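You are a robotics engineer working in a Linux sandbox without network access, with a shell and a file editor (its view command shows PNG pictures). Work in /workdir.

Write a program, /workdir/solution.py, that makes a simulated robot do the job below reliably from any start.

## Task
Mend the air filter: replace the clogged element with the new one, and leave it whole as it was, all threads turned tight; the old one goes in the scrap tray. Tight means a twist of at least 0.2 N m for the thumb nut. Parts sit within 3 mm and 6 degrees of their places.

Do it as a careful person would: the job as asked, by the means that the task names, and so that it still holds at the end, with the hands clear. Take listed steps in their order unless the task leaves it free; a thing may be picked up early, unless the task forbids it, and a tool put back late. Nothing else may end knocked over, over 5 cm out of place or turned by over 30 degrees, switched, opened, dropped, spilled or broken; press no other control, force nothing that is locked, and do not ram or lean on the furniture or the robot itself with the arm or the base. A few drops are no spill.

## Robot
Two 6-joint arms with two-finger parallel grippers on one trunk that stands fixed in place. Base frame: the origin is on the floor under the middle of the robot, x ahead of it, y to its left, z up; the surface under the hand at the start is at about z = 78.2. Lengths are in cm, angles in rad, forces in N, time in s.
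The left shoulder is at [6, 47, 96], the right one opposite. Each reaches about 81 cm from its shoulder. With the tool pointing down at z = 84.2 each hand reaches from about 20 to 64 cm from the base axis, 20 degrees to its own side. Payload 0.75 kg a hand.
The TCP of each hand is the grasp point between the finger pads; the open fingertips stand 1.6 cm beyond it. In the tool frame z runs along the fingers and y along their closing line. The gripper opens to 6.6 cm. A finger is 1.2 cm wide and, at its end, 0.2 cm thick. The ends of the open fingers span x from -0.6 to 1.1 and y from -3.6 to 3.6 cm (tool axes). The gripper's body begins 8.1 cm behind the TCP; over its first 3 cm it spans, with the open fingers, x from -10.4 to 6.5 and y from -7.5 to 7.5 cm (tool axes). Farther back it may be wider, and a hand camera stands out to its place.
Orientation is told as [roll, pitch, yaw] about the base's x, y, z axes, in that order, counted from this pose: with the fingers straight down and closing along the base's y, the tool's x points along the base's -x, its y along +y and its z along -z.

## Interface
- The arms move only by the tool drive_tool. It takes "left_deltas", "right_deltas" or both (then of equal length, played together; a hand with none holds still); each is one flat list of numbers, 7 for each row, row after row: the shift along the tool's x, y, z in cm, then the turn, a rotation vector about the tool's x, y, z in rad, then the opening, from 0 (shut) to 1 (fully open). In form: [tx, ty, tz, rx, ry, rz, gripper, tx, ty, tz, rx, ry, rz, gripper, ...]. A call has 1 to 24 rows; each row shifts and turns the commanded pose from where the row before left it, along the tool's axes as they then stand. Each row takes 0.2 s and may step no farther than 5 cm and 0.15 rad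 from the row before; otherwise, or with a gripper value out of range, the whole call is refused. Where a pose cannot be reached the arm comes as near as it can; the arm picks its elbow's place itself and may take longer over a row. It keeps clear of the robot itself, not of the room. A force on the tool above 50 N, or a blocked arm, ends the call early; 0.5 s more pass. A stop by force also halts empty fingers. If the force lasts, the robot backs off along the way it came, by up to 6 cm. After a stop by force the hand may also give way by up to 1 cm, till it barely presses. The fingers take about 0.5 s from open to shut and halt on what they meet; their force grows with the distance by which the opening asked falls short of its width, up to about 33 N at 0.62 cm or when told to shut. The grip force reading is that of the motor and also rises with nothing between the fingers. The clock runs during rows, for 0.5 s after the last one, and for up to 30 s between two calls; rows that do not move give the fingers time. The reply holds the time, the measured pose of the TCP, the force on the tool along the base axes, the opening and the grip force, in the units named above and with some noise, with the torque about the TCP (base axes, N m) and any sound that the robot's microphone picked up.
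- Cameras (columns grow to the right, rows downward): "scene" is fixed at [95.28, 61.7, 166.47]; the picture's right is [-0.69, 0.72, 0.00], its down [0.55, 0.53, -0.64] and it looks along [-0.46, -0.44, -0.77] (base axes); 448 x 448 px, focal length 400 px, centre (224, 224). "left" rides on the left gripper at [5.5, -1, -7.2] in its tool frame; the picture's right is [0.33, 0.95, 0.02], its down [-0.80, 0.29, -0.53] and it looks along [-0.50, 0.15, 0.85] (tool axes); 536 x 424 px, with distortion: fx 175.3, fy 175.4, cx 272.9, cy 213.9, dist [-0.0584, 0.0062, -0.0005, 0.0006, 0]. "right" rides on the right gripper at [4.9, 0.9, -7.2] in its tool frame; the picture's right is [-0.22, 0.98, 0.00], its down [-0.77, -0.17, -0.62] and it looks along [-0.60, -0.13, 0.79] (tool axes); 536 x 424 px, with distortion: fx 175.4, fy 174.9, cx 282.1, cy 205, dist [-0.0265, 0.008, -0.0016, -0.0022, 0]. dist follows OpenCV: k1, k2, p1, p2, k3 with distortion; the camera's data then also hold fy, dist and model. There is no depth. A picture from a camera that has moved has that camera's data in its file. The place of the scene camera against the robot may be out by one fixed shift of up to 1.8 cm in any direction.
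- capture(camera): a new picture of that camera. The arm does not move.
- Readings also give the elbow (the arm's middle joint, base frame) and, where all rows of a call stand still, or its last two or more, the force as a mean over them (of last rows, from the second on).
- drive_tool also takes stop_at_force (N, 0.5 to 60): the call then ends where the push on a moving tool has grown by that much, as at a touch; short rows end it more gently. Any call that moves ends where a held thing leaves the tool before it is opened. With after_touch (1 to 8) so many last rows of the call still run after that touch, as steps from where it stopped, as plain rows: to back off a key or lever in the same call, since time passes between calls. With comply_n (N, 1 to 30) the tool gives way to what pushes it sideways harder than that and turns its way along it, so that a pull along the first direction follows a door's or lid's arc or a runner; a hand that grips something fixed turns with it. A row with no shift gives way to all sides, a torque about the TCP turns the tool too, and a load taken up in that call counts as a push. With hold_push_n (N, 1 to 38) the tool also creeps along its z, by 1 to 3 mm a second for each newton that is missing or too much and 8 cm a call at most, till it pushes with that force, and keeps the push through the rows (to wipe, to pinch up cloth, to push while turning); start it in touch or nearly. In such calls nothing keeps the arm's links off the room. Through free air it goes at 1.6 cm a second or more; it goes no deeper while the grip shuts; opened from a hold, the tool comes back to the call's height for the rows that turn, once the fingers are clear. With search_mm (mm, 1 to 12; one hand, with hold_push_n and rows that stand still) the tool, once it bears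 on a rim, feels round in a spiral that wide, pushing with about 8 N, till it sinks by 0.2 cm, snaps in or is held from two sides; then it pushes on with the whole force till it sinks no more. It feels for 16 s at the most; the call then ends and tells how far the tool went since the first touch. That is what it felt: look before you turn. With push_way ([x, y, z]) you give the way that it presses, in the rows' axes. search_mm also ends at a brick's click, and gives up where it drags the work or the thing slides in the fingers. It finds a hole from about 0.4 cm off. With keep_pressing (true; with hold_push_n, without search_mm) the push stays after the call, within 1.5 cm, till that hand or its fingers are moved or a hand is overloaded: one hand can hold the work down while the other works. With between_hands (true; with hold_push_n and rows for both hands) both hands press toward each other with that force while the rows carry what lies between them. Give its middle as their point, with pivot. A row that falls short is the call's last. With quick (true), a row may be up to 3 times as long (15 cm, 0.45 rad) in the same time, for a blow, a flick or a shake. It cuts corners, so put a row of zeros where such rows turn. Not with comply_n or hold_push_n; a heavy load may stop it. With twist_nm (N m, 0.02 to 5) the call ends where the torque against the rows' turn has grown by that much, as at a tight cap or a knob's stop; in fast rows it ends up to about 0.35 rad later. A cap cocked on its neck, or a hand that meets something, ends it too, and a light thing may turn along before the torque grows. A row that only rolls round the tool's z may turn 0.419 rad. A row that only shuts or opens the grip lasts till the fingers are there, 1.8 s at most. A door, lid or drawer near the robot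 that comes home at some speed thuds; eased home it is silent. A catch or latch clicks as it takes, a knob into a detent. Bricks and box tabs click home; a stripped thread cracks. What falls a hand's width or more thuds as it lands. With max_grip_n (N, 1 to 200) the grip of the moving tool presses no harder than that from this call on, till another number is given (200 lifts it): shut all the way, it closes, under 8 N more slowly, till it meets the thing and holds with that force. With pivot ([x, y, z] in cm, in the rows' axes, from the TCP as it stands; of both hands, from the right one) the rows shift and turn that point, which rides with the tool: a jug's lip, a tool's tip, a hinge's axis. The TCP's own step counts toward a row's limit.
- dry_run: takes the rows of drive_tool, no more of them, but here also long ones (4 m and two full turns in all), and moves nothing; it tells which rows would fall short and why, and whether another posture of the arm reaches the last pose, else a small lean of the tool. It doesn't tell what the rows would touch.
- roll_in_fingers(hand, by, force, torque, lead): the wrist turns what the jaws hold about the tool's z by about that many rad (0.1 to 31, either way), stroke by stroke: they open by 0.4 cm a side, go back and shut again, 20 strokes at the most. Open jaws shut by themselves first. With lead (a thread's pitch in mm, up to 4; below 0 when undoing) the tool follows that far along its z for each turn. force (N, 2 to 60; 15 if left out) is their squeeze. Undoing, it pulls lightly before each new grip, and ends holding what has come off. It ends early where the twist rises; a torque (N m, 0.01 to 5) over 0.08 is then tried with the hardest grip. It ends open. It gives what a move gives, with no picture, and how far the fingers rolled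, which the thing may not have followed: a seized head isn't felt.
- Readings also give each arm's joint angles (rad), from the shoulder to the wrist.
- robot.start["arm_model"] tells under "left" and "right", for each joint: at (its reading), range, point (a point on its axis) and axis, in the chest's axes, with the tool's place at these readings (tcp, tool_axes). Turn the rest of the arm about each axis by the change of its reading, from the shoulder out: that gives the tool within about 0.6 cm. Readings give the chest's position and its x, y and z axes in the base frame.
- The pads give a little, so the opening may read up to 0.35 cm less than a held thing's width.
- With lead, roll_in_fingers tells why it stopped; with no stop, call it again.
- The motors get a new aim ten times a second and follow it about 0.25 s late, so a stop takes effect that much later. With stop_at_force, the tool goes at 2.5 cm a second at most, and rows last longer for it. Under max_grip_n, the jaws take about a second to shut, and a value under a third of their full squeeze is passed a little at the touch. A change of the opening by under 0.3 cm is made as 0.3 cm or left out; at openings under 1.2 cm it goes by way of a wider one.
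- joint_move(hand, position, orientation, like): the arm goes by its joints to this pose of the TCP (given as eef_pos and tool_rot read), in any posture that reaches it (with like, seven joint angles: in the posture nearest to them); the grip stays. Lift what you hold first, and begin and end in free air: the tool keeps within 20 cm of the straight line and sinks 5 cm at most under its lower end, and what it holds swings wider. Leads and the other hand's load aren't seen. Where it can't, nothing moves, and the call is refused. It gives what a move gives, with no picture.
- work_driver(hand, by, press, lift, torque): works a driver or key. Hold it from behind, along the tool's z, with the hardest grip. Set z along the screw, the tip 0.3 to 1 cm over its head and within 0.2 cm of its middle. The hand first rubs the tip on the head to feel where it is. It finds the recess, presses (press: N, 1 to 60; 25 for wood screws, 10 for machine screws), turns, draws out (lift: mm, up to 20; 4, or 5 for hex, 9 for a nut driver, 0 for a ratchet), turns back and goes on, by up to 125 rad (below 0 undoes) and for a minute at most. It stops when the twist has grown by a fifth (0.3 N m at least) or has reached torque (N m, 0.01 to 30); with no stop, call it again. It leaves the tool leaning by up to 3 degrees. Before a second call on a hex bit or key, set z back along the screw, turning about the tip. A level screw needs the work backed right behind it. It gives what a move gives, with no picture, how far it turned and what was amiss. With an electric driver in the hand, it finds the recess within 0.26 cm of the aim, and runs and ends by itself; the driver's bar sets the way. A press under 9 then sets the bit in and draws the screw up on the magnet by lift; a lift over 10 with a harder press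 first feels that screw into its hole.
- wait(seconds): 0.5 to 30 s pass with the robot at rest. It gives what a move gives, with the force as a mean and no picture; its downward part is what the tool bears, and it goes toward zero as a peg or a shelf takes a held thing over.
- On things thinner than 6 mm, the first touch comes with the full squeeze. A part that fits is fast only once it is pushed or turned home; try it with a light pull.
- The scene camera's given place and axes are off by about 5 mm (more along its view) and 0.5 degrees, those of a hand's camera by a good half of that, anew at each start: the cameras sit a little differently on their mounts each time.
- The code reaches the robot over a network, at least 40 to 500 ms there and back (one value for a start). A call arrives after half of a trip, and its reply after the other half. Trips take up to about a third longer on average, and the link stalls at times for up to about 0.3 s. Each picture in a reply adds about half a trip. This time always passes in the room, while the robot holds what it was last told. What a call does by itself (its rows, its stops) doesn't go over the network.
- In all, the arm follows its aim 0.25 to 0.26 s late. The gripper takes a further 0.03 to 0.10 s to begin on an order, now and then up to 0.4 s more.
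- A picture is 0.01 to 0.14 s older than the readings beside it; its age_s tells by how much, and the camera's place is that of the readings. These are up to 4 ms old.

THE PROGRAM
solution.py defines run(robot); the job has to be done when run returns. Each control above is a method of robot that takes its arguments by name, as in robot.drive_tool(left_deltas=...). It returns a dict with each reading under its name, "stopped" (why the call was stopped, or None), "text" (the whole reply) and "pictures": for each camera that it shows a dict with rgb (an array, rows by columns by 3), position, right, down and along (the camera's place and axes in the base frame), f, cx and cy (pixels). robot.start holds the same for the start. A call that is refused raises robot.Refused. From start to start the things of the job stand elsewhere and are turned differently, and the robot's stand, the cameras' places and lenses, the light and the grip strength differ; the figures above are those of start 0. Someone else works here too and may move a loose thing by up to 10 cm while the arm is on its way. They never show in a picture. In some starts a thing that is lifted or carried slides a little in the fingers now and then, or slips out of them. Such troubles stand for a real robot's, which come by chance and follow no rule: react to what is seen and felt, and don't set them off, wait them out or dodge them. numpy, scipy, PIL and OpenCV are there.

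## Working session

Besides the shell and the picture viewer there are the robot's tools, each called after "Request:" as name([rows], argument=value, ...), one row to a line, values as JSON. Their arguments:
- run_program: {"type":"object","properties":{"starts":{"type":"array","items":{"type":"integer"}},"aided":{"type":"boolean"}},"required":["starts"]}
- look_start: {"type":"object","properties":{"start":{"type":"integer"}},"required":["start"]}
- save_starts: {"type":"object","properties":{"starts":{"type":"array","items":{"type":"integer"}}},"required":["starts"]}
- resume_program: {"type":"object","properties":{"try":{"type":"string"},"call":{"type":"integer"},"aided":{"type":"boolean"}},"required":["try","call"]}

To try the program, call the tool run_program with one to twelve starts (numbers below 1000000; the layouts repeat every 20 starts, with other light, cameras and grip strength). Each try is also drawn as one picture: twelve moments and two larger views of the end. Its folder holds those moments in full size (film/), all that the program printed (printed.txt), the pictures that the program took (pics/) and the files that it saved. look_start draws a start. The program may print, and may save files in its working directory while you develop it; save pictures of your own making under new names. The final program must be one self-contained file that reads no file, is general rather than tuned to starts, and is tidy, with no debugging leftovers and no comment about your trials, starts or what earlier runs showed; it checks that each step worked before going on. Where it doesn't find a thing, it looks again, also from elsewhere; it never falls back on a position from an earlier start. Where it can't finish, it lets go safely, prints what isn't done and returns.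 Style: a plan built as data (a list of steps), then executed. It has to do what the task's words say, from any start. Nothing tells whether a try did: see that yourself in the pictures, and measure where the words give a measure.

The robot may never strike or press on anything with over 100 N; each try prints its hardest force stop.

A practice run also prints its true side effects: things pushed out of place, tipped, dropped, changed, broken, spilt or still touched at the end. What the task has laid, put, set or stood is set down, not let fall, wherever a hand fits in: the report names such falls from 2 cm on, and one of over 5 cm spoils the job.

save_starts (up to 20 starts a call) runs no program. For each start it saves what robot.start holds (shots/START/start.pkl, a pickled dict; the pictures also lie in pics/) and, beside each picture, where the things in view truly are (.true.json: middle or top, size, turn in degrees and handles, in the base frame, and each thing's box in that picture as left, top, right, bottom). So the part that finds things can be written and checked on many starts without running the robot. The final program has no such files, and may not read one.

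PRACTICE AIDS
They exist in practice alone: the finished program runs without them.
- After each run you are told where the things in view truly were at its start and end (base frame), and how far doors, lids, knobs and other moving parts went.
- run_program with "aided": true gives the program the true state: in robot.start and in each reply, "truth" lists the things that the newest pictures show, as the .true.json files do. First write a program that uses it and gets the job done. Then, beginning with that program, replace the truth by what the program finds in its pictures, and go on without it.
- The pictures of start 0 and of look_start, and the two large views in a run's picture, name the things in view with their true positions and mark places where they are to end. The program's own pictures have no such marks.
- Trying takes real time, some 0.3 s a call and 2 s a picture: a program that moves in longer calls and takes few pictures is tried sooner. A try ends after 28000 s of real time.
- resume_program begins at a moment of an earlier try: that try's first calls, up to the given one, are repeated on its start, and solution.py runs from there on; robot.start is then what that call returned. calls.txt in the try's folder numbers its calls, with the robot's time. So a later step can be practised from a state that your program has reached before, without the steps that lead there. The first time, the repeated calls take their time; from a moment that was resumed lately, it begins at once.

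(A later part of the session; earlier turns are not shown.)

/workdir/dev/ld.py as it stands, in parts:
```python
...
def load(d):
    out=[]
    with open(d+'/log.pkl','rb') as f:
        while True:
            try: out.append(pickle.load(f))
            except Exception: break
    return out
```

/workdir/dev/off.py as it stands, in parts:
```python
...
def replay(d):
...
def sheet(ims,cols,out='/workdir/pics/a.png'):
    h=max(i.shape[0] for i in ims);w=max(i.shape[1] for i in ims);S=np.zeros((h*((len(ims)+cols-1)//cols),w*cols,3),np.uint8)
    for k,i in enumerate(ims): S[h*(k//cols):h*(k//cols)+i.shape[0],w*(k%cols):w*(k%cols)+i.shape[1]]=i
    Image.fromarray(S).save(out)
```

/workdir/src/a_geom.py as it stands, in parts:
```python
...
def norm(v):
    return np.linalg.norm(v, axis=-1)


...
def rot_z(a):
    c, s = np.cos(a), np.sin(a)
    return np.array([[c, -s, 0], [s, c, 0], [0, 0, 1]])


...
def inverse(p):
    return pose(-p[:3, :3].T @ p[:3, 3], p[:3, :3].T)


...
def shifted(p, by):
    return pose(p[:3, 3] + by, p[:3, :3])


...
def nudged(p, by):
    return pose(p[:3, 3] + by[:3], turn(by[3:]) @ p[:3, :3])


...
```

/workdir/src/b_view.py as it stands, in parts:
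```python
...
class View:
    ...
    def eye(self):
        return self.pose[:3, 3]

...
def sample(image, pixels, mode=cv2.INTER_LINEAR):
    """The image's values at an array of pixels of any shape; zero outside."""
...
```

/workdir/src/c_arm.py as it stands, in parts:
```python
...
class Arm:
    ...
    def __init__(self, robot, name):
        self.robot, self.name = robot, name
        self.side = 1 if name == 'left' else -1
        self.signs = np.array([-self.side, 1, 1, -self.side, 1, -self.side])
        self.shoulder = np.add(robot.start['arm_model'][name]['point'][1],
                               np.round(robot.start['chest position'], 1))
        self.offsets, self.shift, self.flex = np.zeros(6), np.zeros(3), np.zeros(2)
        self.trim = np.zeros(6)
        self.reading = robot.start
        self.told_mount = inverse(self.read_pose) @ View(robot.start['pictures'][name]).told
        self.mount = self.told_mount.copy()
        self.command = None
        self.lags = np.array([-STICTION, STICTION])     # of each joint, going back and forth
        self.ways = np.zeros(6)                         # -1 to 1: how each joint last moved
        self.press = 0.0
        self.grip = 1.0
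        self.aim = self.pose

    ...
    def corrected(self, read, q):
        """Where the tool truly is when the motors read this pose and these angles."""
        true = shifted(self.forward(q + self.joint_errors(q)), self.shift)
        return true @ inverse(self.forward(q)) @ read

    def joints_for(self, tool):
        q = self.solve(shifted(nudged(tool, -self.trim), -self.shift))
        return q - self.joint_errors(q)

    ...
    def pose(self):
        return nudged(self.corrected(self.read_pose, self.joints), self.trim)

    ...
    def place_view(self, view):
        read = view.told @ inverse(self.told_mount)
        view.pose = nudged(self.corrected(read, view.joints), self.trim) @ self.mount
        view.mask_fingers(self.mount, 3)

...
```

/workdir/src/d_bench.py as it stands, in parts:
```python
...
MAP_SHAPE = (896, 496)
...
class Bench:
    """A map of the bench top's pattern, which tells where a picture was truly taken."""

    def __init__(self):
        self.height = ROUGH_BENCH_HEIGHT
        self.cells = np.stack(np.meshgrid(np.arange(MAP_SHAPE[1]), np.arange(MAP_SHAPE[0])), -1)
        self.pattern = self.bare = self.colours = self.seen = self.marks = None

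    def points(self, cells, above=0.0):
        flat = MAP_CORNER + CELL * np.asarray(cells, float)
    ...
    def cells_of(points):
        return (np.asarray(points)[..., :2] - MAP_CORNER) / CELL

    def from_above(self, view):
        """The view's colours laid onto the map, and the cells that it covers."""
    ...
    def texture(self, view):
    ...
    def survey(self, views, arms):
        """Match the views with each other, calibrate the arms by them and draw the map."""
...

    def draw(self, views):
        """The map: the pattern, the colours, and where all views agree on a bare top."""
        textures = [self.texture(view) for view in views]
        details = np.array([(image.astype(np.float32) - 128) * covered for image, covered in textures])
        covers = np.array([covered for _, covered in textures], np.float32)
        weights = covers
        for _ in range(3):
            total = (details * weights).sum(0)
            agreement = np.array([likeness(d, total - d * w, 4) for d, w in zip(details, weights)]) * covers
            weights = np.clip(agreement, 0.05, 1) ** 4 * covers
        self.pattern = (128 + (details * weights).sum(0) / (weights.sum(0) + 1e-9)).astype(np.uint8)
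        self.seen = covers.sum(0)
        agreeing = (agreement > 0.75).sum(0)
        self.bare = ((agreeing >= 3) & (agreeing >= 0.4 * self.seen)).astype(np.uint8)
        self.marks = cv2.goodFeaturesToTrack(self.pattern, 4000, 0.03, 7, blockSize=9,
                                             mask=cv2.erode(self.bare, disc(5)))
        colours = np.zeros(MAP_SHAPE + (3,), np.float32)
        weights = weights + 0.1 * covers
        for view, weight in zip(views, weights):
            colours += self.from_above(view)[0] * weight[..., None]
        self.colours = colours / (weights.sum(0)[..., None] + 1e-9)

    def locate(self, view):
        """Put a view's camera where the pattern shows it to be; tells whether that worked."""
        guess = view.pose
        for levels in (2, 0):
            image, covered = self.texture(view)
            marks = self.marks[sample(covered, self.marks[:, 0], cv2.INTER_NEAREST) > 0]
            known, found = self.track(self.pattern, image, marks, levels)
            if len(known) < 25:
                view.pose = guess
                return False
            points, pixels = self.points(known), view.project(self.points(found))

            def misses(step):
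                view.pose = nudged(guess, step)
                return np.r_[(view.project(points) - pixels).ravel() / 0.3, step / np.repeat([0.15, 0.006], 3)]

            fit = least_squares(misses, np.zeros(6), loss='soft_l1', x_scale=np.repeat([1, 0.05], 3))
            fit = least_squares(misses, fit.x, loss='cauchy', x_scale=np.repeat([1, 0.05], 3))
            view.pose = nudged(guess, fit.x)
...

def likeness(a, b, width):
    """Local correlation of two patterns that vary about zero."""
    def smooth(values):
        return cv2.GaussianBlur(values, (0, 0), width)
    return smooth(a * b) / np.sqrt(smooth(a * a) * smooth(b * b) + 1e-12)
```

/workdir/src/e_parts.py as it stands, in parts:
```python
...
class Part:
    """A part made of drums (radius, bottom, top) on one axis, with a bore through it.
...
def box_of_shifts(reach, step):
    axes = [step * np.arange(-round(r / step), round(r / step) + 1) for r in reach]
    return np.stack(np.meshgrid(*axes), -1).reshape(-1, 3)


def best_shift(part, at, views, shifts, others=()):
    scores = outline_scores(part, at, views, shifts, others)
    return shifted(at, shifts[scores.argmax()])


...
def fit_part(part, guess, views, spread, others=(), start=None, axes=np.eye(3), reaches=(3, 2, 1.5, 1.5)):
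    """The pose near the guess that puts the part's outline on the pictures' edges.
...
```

View /workdir/start0/pics/000_scene.png

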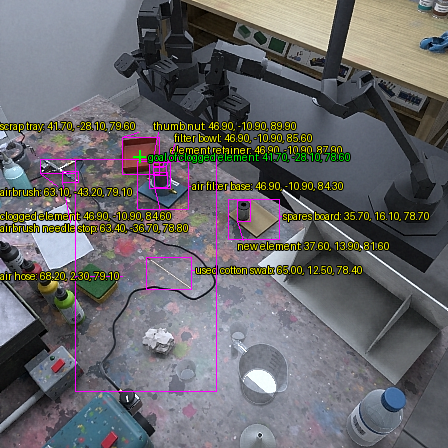

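```bash
cd /workdir && cat dev/t7.py dev/t9.py dev/pc.py dev/ld.py dev/mont.py; ls shots | head -30; ls shots/0 shots/0/pics; cat shots/0/pics/*scene*.true.json | head -80
```

```text
from off import *
ims=[]
for d in sorted(glob.glob('runs/00[67]_start*')):
    arms,views,T,b=pickle.load(open(d+'/sv.pkl','rb'));im=np.clip(b.colours*1.2,0,255).astype(np.uint8)
    cs=cv2.findContours(b.bare,cv2.RETR_LIST,cv2.CHAIN_APPROX_NONE)[0];cv2.drawContours(im,cs,-1,(0,255,0),1)
    for t in T.values():
        if 'size' in t and 'centre' in t and 'yaw' in t:
            p=np.array(t['centre'])+(np.array([[1,1,0],[1,-1,0],[-1,-1,0],[-1,1,0]])*t['size']/2)@rot_z(np.radians(t['yaw'] or 0)).T
            cv2.polylines(im,[b.cells_of(p).astype(np.int32)],True,(255,0,255),2)
    im=cv2.resize(im[::-1],None,fx=.55,fy=.55,interpolation=cv2.INTER_AREA);cv2.putText(im,d[-2:],(4,16),0,.6,(255,255,0));ims.append(im)
print(T['air filter leaflet'],T['scrap tray'],T['scrap'],T['new element'],sep='\n')
sheet(ims,6)
from off import *
def tone(c):
    l=np.log(c+8);return np.stack([l[...,0]-l[...,1],l[...,1]-l[...,2],l.mean(-1)],-1)
for d in sorted(glob.glob('runs/00[67]_start*')):
    arms,views,T,b=pickle.load(open(d+'/sv.pkl','rb'))
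    nut=Part('thumb nut',[(.75,0,.6),(1.46,.6,1.5)],.38);g=pose(np.array(T[nut.name]['centre'])-[0,0,nut.height/2]);p=best_shift(nut,g,views,box_of_shifts((.9,.9,.6),.15));off=p[:3,3]-g[:3,3]
    G=[]
    for v in views:
        c,cov=b.from_above(v);m=(cov*b.bare)>0;v.g=np.median(tone(c[m])-tone(b.colours[m]),0)+np.median(tone(b.colours[b.bare>0]),0);G.append(v.g)
    out=[]
    for n,o in (('thumb nut',(.9,0,.7)),('scrap tray',(2,2,-1)),('air filter base',(5,3.3,-5)),('spares board',(4.5,-3.5,.45)),('new element',(1.3,0,2.5))):
        t=T[n];P=np.array(t['centre'])+off+rot_z(np.radians(t['yaw']))@o
        S=np.array([tone(sample(v.image,v.project(P[None])))[0]-v.g for v in views if v.sees(v.project(P[None]))[0]]);out.append('%s%s'%(np.median(S,0),S.std(0).round(1) if n=='thumb nut' else ''))
    print(d[-2:],np.mean(G[:9],0),np.mean(G[9:],0),np.std(G[:9],0),*out)
from off import *
# pc.py run cols scale calls...
L={n:r for n,name,kw,r in load(sys.argv[1]) if name=='capture'};ims=[]
for n in map(int,sys.argv[4:]):
    n=min(k for k in L if k>=n);im=list(L[n]['pictures'].values())[0]['rgb'];im=cv2.resize(im,None,fx=float(sys.argv[3]),fy=float(sys.argv[3]),interpolation=cv2.INTER_AREA).copy();cv2.putText(im,str(n),(4,16),0,.5,(255,255,0));ims.append(im)
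sheet(ims,int(sys.argv[2]))
import pickle,numpy as np
def load(d):
    out=[]
    with open(d+'/log.pkl','rb') as f:
        while True:
            try: out.append(pickle.load(f))
            except Exception: break
    return out
import sys
from PIL import Image, ImageDraw
# usage: mont.py out cols scale crop(l,t,r,b | -) files...
out,cols,sc,crop=sys.argv[1],int(sys.argv[2]),float(sys.argv[3]),sys.argv[4]
ims=[]
for f in sys.argv[5:]:
    c=crop
    if '@' in f: f,c=f.split('@')
    im=Image.open(f).convert('RGB')
    if c!='-': im=im.crop(tuple(map(int,c.split(','))))
    im=im.resize((int(im.width*sc),int(im.height*sc)),Image.BICUBIC)
    ImageDraw.Draw(im).text((2,2),'/'.join(p for p in f.split('/')[-3:] if p!='pics'),fill=(255,255,0))
    ims.append(im)
w=max(i.width for i in ims);h=max(i.height for i in ims)
W=Image.new('RGB',(w*cols,h*((len(ims)+cols-1)//cols)))
for k,i in enumerate(ims): W.paste(i,(w*(k%cols),h*(k//cols)))
W.save(out)
0
1
10
11
12
13
14
15
16
17
18
19
2
3
4
5
6
7
8
9
shots/0:
pics
start.pkl

shots/0/pics:
000_left.json
000_left.png
000_left.true.json
000_right.json
000_right.png
000_right.true.json
000_scene.json
000_scene.png
000_scene.true.json
{"time_s": 0.0, "things": [{"name": "air filter base", "centre": [46.9, -10.9, 84.3], "size": [12.5, 9.6, 12.2], "yaw": -80.0, "tilt": 0, "foot_top_z": [78.2, 90.4], "box": [137, 161, 188, 209]}, {"name": "new element", "centre": [37.6, 13.9, 81.6], "size": [3.6, 3.6, 5.0], "yaw": -164.0, "tilt": 0, "foot_top_z": [79.1, 84.1], "box": [237, 200, 250, 221]}, {"name": "element retainer", "centre": [46.9, -10.9, 87.9], "size": [3.8, 3.8, 1.6], "yaw": -80.0, "tilt": 0, "foot_top_z": [87.1, 88.7], "box": [153, 166, 166, 175]}, {"name": "filter bowl", "centre": [46.9, -10.9, 85.6], "size": [5.4, 5.4, 7.1], "yaw":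 -80.0, "tilt": 0, "foot_top_z": [82.1, 89.2], "box": [149, 162, 170, 188]}, {"name": "thumb nut", "centre": [46.9, -10.9, 89.9], "size": [2.9, 2.9, 1.4], "yaw": -80.0, "tilt": 0, "foot_top_z": [89.2, 90.6], "box": [153, 158, 163, 167]}, {"name": "clogged element", "centre": [46.9, -10.9, 84.6], "size": [3.6, 3.6, 5.0], "yaw": -80.0, "tilt": 0, "foot_top_z": [82.1, 87.1], "box": [154, 172, 167, 187]}, {"name": "scrap", "top": [41.7, -28.1, 78.6], "size": [13.7, 11.2], "yaw": -126.0}, {"name": "scrap tray", "centre": [41.7, -28.1, 79.6], "size": [14.3, 11.8, 2.8], "yaw": -126.0, "tilt": 0, "foot_top_z": [78.2, 81.0], "box": [122, 137, 159, 174]}, {"name": "spares board", "centre": [35.7, 16.1, 78.7], "size": [11.4, 9.3, 0.9], "yaw": -92.0, "tilt": 0, "foot_top_z": [78.2, 79.1], "box": [228, 199, 279, 239]}, {"name": "used cotton swab", "centre": [65.0, 12.5, 78.4], "size": [15.7, 0.5, 0.5], "yaw": -84.0, "tilt": 0, "foot_top_z": [78.1, 78.7], "box": [146, 257, 191, 289]}, {"name": "airbrush needle stop", "centre": [63.4, -36.7, 78.8], "moves": "turns", "axis": [-0.15, 0.99, -0.06], "pivot": [63.9, -39.6, 79.0], "now": 0.0, "shut_open": [0.0, 360.0], "box": [62, 171, 78, 182]}, {"name": "air hose", "centre": [68.2, 2.3, 79.1], "corners": [[91.8, 30.8, 85.7], [59.6, 24.0, 78.5], [56.5, -41.2, 78.7], [58.4, -41.8, 78.7]], "top_z": 85.7, "box": [75, 159, 216, 391]}, {"name": "airbrush", "centre": [63.1, -43.2, 79.1], "size": [11.8, 2.5, 8.9], "yaw": -81.0, "tilt": 87, "foot_top_z": [77.3, 80.9], "box": [40, 159, 75, 173]}]}
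```

```bash
cd /workdir && python dev/t7.py >/dev/null; python - <<'E'
import json,glob,numpy as np
for s in range(20):
    T={}
    for f in glob.glob(f'shots/{s}/pics/*.true.json'):
        for t in json.load(open(f))['things']: T[t['name']]=t
    def g(n):
        t=T.get(n); 
        if not t: return '-'
        c=np.array(t['centre'][:2]);return '(%.0f,%.0f y%d L%.0f R%.0f)'%(*c,t['yaw'],np.hypot(*(c-[6,47])),np.hypot(*(c-[6,-47])))
    print(s,'F',g('air filter base'),'N',g('new element'),'T',g('scrap tray'),'Lf',T.get('air filter leaflet',{}).get('centre'))
E
```

```text
0 F (47,-11 y-80 L71 R55) N (38,14 y-164 L46 R69) T (42,-28 y-126 L83 R40) Lf None
1 F (40,-9 y-46 L66 R50) N (47,16 y-92 L52 R75) T (41,-37 y-74 L91 R36) Lf None
2 F (42,3 y-104 L57 R62) N (42,22 y-153 L44 R77) T (45,-18 y-98 L76 R48) Lf None
3 F (38,10 y-27 L49 R66) N (39,33 y95 L36 R86) T (42,-10 y-99 L67 R51) Lf None
4 F (44,2 y-127 L59 R61) N (38,24 y-38 L40 R77) T (52,-17 y-101 L79 R55) Lf None
5 F (34,12 y-112 L45 R65) N (42,24 y45 L43 R80) T (41,-13 y-83 L70 R49) Lf [42.5, 57.6, 92.2]
6 F (46,7 y-63 L57 R67) N (48,24 y-82 L48 R83) T (49,-16 y-77 L77 R53) Lf [41.3, 58.1, 92.4]
7 F (48,5 y-78 L59 R67) N (58,25 y-155 L56 R89) T (48,-22 y-100 L81 R49) Lf None
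8 F (47,6 y-116 L58 R67) N (46,25 y-108 L45 R82) T (40,-15 y-65 L71 R47) Lf [40.9, 56.3, 92.2]
9 F (50,-12 y-117 L73 R56) N (44,13 y-108 L51 R71) T (46,-33 y-89 L89 R42) Lf None
10 F (36,8 y-148 L50 R63) N (40,28 y-100 L38 R83) T (43,-16 y-54 L73 R48) Lf None
11 F (42,-6 y-72 L64 R55) N (42,16 y-139 L48 R73) T (40,-26 y-80 L81 R40) Lf None
12 F (42,2 y-117 L58 R61) N (45,30 y35 L43 R87) T (51,-15 y-80 L77 R55) Lf None
13 F (44,3 y-112 L58 R63) N (48,24 y-74 L47 R83) T (41,-27 y-94 L82 R40) Lf None
14 F (37,8 y-67 L50 R63) N (40,29 y161 L38 R83) T (46,-19 y-71 L77 R49) Lf None
15 F (41,8 y-113 L52 R65) N (53,21 y-116 L53 R83) T (41,-16 y-114 L72 R47) Lf None
16 F (40,9 y-120 L52 R65) N (41,26 y-136 L41 R81) T (31,-12 y-90 L64 R43) Lf [37.6, 60.5, 92.5]
17 F (45,-3 y-48 L63 R58) N (42,21 y-13 L45 R77) T (36,-28 y-93 L81 R35) Lf [42.9, 46.7, 91.1]
18 F (42,4 y-53 L56 R63) N (46,18 y-149 L49 R76) T (38,-25 y-116 L79 R38) Lf [39.3, 52.4, 92.9]
19 F (38,-3 y-73 L60 R54) N (42,22 y-162 L44 R78) T (39,-19 y-83 L74 R43) Lf None
```

View /workdir/pics/a.png

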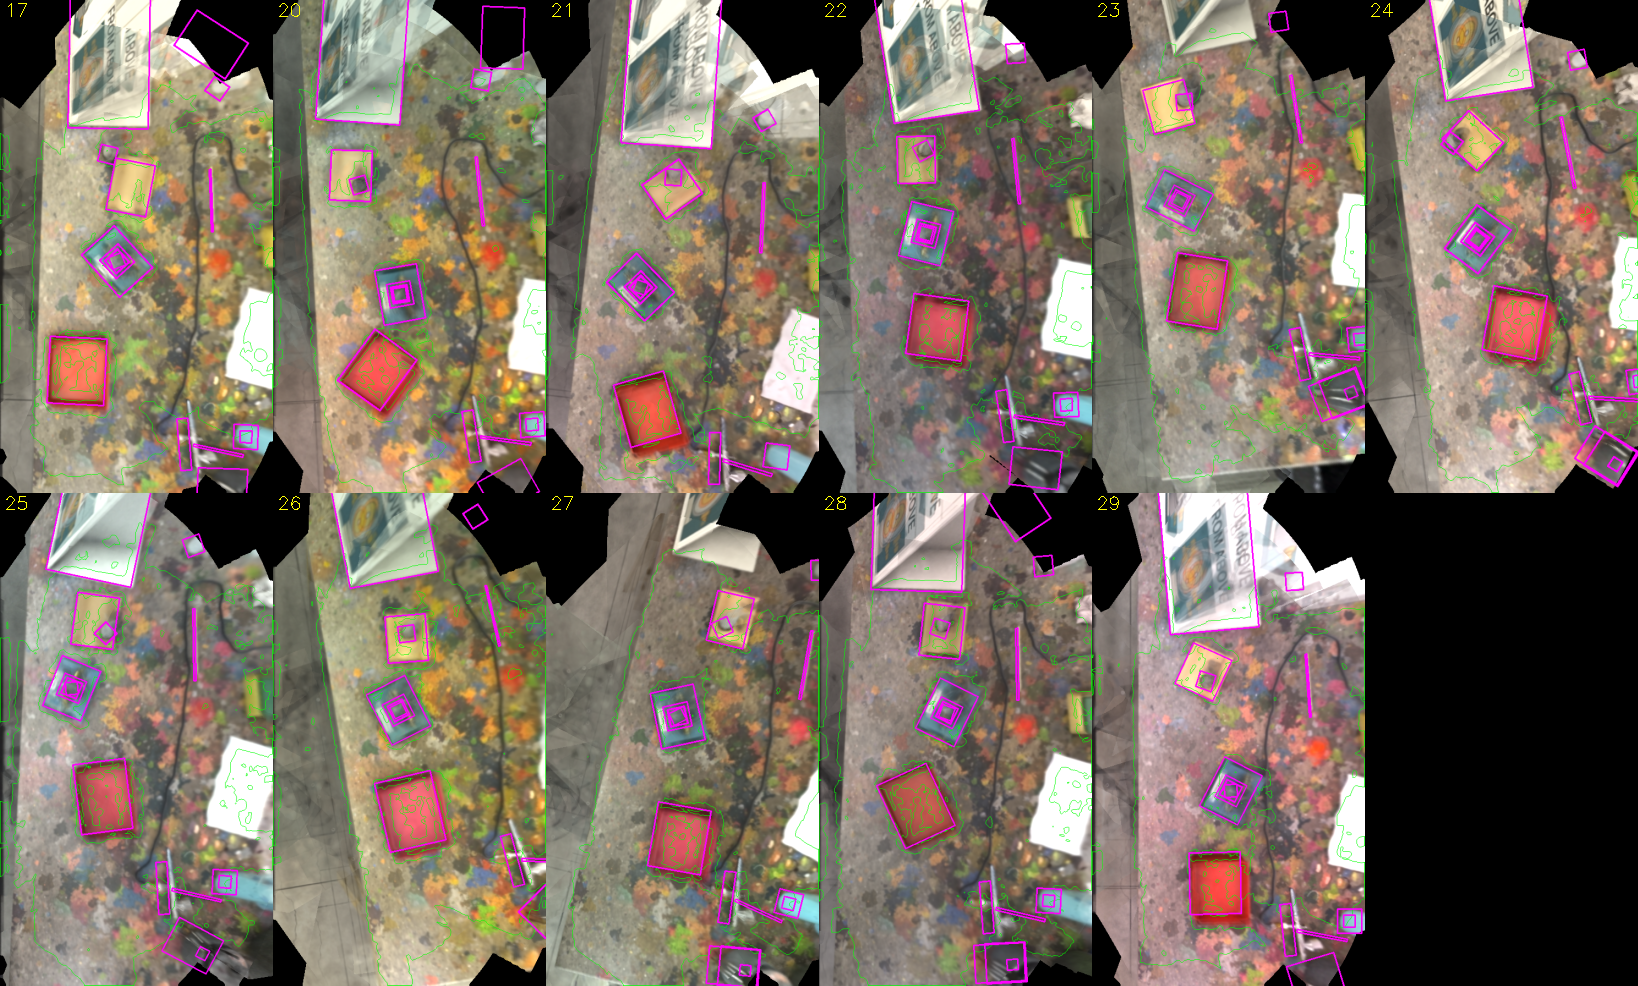

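```bash
cd /workdir && cat > dev/u1.py <<'E'
from off import *
arms,views,T,b=pickle.load(open('runs/010_start25/all.pkl','rb'))
for v in views[18:]:
    if v.ok and (v.call>170 or v.call%5==0):
        s=v.stats[2];tcp=v.pose@inverse(v.arm.mount);d=s[:3]+np.cross(s[3:],tcp[:3,3]-v.eye)
        if v.call%2==0: print(v.call,v.stats[1],(s[:3]*10).round(1),(s[3:]*1000).round(1),'tcp mm',(d*10).round(1))
E
python dev/u1.py
```

```text
80 178 [-0.5 -0.1  0.1] [-1.1 -0.2 -1.3] tcp mm [-0.4 -0.1  0.1]
90 179 [-0.6 -0.1 -0. ] [-0.8  0.1 -1.6] tcp mm [-0.5 -0.1 -0.1]
172 199 [-0.4 -0.  -0.1] [-1.3 -0.3 -0.8] tcp mm [-0.4 -0.1 -0.1]
174 202 [-0.8  0.2 -0. ] [-1.6 -1.8 -0.4] tcp mm [-0.6  0.1 -0.1]
176 209 [-0.4  0.3 -0.1] [-1.6 -0.7 -0.5] tcp mm [-0.3  0.2 -0.2]
178 244 [-0.3  0.  -0. ] [-1.9 -0.6 -0.3] tcp mm [-0.3 -0.1 -0.1]
182 45 [-0.5  0.1 -0.1] [-1.4 -1.8 -1. ] tcp mm [-0.5 -0.1  0.1]
184 36 [-0.6 -0.1 -0.1] [-0.8 -0.8 -0.3] tcp mm [-0.5 -0.2 -0.1]
186 32 [-0.8  0.1 -0.2] [-0.9 -3.2 -0.4] tcp mm [-0.6 -0.  -0. ]
188 29 [-1.   0.   0.1] [-1.2 -2.5 -0.5] tcp mm [-0.9 -0.1  0.3]
202 44 [-2.1 -0.8  0.8] [-1.9 -1.4 -1.6] tcp mm [-2.2 -0.9  1. ]
208 191 [-0.4 -0.1  0.1] [-0.8 -1.4 -0.5] tcp mm [-0.3 -0.1  0. ]
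240 157 [-0.6 -0.5 -0.1] [1.6 0.2 0.1] tcp mm [-0.6 -0.4 -0.2]
242 255 [-0.  -0.3 -0.3] [1.2 0.7 0.2] tcp mm [-0.  -0.2 -0.3]
244 167 [-0.1 -0.2 -0.4] [-0.7  0.3  0.5] tcp mm [-0.1 -0.2 -0.3]
246 200 [-0.3 -0.  -0.2] [0.2 0.7 0.2] tcp mm [-0.3 -0.  -0.2]
254 246 [-0.2  0.1  0.4] [-1.  -0.2 -1.1] tcp mm [-0.2  0.   0.4]
260 230 [-0.4 -0.2  0.1] [ 0.3  0.5 -0.2] tcp mm [-0.4 -0.2  0.1]
288 42 [-0.5  0.4 -0.2] [-1.2  2.8 -2.9] tcp mm [-0.8  0.2 -0.3]
290 107 [-0.6 -0.3 -0.2] [ 0.8  0.4 -0.8] tcp mm [-0.6 -0.3 -0.2]
292 79 [-0.8 -0.5 -0.6] [-0.7 -0.2 -0.2] tcp mm [-0.8 -0.5 -0.5]
294 83 [-0.8 -0.  -0.2] [-0.9  2.3 -2.1] tcp mm [-0.9 -0.1 -0.3]
302 239 [-0.4  0.   0.4] [-0.4 -0.2 -0.8] tcp mm [-0.4 -0.   0.4]
308 228 [-0.1 -0.3  0.1] [ 0.4  0.2 -0.7] tcp mm [-0.  -0.3  0.1]
312 138 [-0.3 -0.   0. ] [-0.5 -0.  -1.1] tcp mm [-0.4 -0.1  0. ]
314 98 [-0.4 -0.1  0.2] [ 0.9  0.5 -1.3] tcp mm [-0.5 -0.1  0.1]
316 98 [-0.5 -0.   0.2] [ 0.1 -0.1 -1.3] tcp mm [-0.5 -0.1  0.2]
318 98 [-0.7  0.2  0.3] [ 0.1  0.1 -1.1] tcp mm [-0.7  0.1  0.3]
320 101 [-0.5  0.3  0.1] [-0.5 -0.4 -0.6] tcp mm [-0.4  0.2  0.1]
322 110 [-0.2  0.3  0.4] [ 0.5  0.6 -1.2] tcp mm [-0.2  0.3  0.4]
324 349 [-0.1 -0.1  0.3] [ 0.1  0.3 -0.4] tcp mm [-0.1 -0.1  0.2]
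328 111 [-0.5 -0.2 -0.6] [0.4 1.4 0.5] tcp mm [-0.5 -0.1 -0.7]
330 101 [-0.2 -0.3 -0.6] [0.5 2.  0.2] tcp mm [-0.3 -0.3 -0.7]
332 113 [-0.4 -0.2 -0.6] [0.3 1.5 0.5] tcp mm [-0.5 -0.2 -0.6]
334 110 [-0.2 -0.3 -0.6] [-0.1  1.   0.3] tcp mm [-0.3 -0.2 -0.7]
348 36 [-2.  -0.6  0.8] [-3.1 -0.9 -3.1] tcp mm [-2.2 -0.8  1.1]
354 174 [-0.1 -0.1 -0. ] [-0.7  0.  -0.4] tcp mm [-0.1 -0.2 -0. ]
```

```bash
cd /workdir && cp -r src src_old && python - <<'E'
import re
s=open('src/d_bench.py').read()
a=s.index("    def draw(self, views):");b=s.index("def likeness")
s=s[:a]+'''    def draw(self, views):
        """The map: its colours, and where the views agree on a bare, flat top."""
        textures = [self.texture(view) for view in views]
        details = np.array([(image.astype(np.float32) - 128) * covered for image, covered in textures])
        weights = covers = np.array([covered for _, covered in textures], np.float32)
        for _ in range(3):
            total = (details * weights).sum(0)
            agreement = np.array([likeness(d, total - d * w, 4) for d, w in zip(details, weights)]) * covers
            weights = np.clip(agreement, 0.05, 1) ** 4 * covers
        agreeing = (agreement > 0.75).sum(0)
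        self.bare = (agreeing >= 3) & (agreeing >= 0.4 * covers.sum(0))
        weights = (weights + 0.1 * covers)[..., None]
        for _ in range(4):
            tones = sum(self.tones_in(view)[0] * w for view, w in zip(views, weights)) / (weights.sum(0) + 1e-9)
            self.tones = tones - np.median(tones[self.bare], 0)

    def tones_in(self, view):
        """The view on the map as red-green, green-blue and lightness, freed of its colour cast."""
        colours, covered = self.from_above(view)
        red, green, blue = np.log(colours + 8).transpose(2, 0, 1)
        tones = np.dstack([red - green, green - blue, (red + green + blue) / 3])
        common = self.bare & (covered > 0)
        if common.any():
            tones -= np.median((tones - self.tones)[common], 0)
        return tones, covered.astype(np.float32)

    def votes(self, views, measure, above):
        """Per cell, the mean measure of what the views show that far above the bench."""
        total = np.zeros(MAP_SHAPE + (2,), np.float32)
        for view in views:
            tones, covered = self.tones_in(view)
            shrink = 1 - above / (view.eye[2] - self.height)
            total += cv2.warpAffine(np.dstack([measure(tones) * covered, covered]),
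                                    np.c_[shrink * np.eye(2), (1 - shrink) * self.cells_of(view.eye)],
                                    MAP_SHAPE[::-1])
        return total[..., 0] / (total[..., 1] + 0.5)

    def changed(self, tones):
        """A measure of how much a view differs from the map."""
        return np.clip(norm(cv2.GaussianBlur(tones - self.tones, (0, 0), 1.0)) / 0.25 - 0.3, 0, 1)


'''+s[b:]
s=s.replace('''        self.pattern = self.bare = self.colours = self.seen = self.marks = None
''','''        self.tones = np.zeros(MAP_SHAPE + (3,), np.float32)
        self.bare = np.zeros(MAP_SHAPE, bool)
''').replace("A map of the bench top's pattern, which tells where a picture was truly taken.","A map of the bench top, whose pattern tells where pictures were truly taken.")
open('src/d_bench.py','w').write(s)
s=open('src/c_arm.py').read()
s=s.replace("        self.trim = np.zeros(6)\n","").replace("shifted(nudged(tool, -self.trim), -self.shift)","shifted(tool, -self.shift)").replace("nudged(self.corrected(self.read_pose, self.joints), self.trim)","self.corrected(self.read_pose, self.joints)").replace("nudged(self.corrected(read, view.joints), self.trim)","self.corrected(read, view.joints)")
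open('src/c_arm.py','w').write(s)
E
cat > dev/t3.py <<'E'
from off import *
for d in sys.argv[1:]:
    arms,views,T=replay(d);views=views[:18];t=time.time();b=Bench();b.survey(views,arms)
    nut=Part('thumb nut',[(.75,0,.6),(1.46,.6,1.5)],.38);g=pose(np.array(T[nut.name]['centre'])-[0,0,nut.height/2]);p=best_shift(nut,g,views,box_of_shifts((1.2,1.2,.75),.15));p=fit_part(nut,p,views,[1,1,1,.001,.001,.001,.03])[0];b.off=p[:3,3]-g[:3,3]
    for v in views: v.field=None
    print(d,len(views),'%.1fs'%(time.time()-t),'h %.2f'%b.height,T['air filter base']['foot_top_z'][0],'err',np.median(b.errors).round(1),b.errors.max().round(1),b.off)
    pickle.dump((arms,views,T,b),open(d+'/sv.pkl','wb'))
E
python dev/t3.py runs/006_start17 runs/007_start2[0-4] & python dev/t3.py runs/007_start2[5-9]; wait
cat > dev/u2.py <<'E'
from off import *
ims=[]
def like(c,s): return lambda t: np.exp(-.5*(((t-np.float32(c))/np.float32(s))**4).sum(-1))
for d in sorted(glob.glob('runs/00[67]_start*')):
    arms,views,T,b=pickle.load(open(d+'/sv.pkl','rb'))
    r=b.votes(views,like((.8,-.15,0),(.3,.25,.7)),1);g=b.votes(views,like((.08,.24,.4),(.12,.17,.3)),.9);bl=b.votes(views,like((-.36,-.16,0),(.2,.17,.6)),1.2);w=b.votes(views,like((-.15,-.12,.7),(.12,.15,.5)),.3)
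    im=(np.clip(np.dstack([r,g,bl])+w[...,None]*.8,0,1)*255).astype(np.uint8)
    cs=cv2.findContours(b.bare.astype(np.uint8),cv2.RETR_LIST,cv2.CHAIN_APPROX_NONE)[0];cv2.drawContours(im,cs,-1,(255,255,0),1)
    im=cv2.resize(im[::-1],None,fx=.55,fy=.55,interpolation=cv2.INTER_AREA);cv2.putText(im,d[-2:],(4,16),0,.6,(255,255,0));ims.append(im)
    out=[]
    for n in('scrap tray','spares board','air filter base'):
        t=T[n];p=np.array(t['centre'])+b.off+(np.array([[1,1,0],[1,-1,0],[-1,-1,0],[-1,1,0]])*t['size']*.38)@rot_z(np.radians(t['yaw'])).T;out.append(np.median(sample(b.tones,b.cells_of(p)),0))
    print(d[-2:],*out)
sheet(ims,6)
E
python dev/u2.py
```

```text
runs/007_start25 18 25.7s h 78.51 78.6 err 1.4 4.5 [ 0.13 -0.41 -0.16]
runs/007_start26 18 20.4s h 78.29 78.3 err 1.4 3.0 [-0.17 -0.18 -0.02]
runs/007_start27 18 23.7s h 77.18 77.1 err 1.2 2.1 [-0.01 -0.08 -0.05]
runs/007_start28 18 18.6s h 77.87 78.0 err 1.5 3.9 [ 0.16  0.17 -0.17]
runs/007_start29 18 23.8s h 78.77 78.7 err 1.5 3.0 [ 0.03 -0.16 -0.06]
runs/006_start17 18 15.6s h 78.70 78.5 err 2.7 6.5 [0.07 0.49 0.13]
runs/007_start20 18 26.1s h 78.21 78.2 err 1.4 3.8 [ 0.09 -0.17 -0.06]
runs/007_start21 18 21.5s h 78.35 78.4 err 1.3 3.5 [-0.09  0.08 -0.02]
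runs/007_start22 18 19.2s h 77.51 77.5 err 1.8 5.0 [ 0.07 -0.1  -0.1 ]
runs/007_start23 18 15.4s h 78.74 78.7 err 1.9 7.2 [-0.34 -0.14  0.05]
runs/007_start24 18 17.8s h 78.20 78.2 err 1.4 2.9 [ 0.14 -0.33 -0.06]
17 [ 0.66  0.02 -0.22] [0.1  0.18 0.16] [-0.39 -0.2   0.04]
20 [ 0.81 -0.25 -0.24] [0.13 0.11 0.34] [-0.35 -0.26 -0.04]
21 [ 0.82  0.13 -0.43] [0.12 0.16 0.25] [-0.31 -0.18 -0.08]
22 [ 0.77 -0.14 -0.26] [0.04 0.29 0.35] [-0.41 -0.11  0.26]
23 [ 0.57 -0.04 -0.26] [0.14 0.3  0.3 ] [-0.35 -0.09 -0.08]
24 [ 0.85 -0.18 -0.25] [0.12 0.33 0.23] [-0.39 -0.1  -0.03]
25 [ 0.67 -0.12 -0.32] [0.1  0.23 0.08] [-0.34 -0.15  0.08]
26 [ 0.72 -0.36 -0.11] [0.09 0.24 0.34] [-0.36 -0.22  0.03]
27 [ 0.83 -0.27 -0.35] [0.12 0.23 0.36] [-0.36 -0.19  0.06]
28 [ 0.53  0.01 -0.16] [0.08 0.25 0.17] [-0.34 -0.13  0.11]
29 [ 0.99  0.11 -0.65] [0.13 0.28 0.33] [-0.36 -0.17 -0.07]
```

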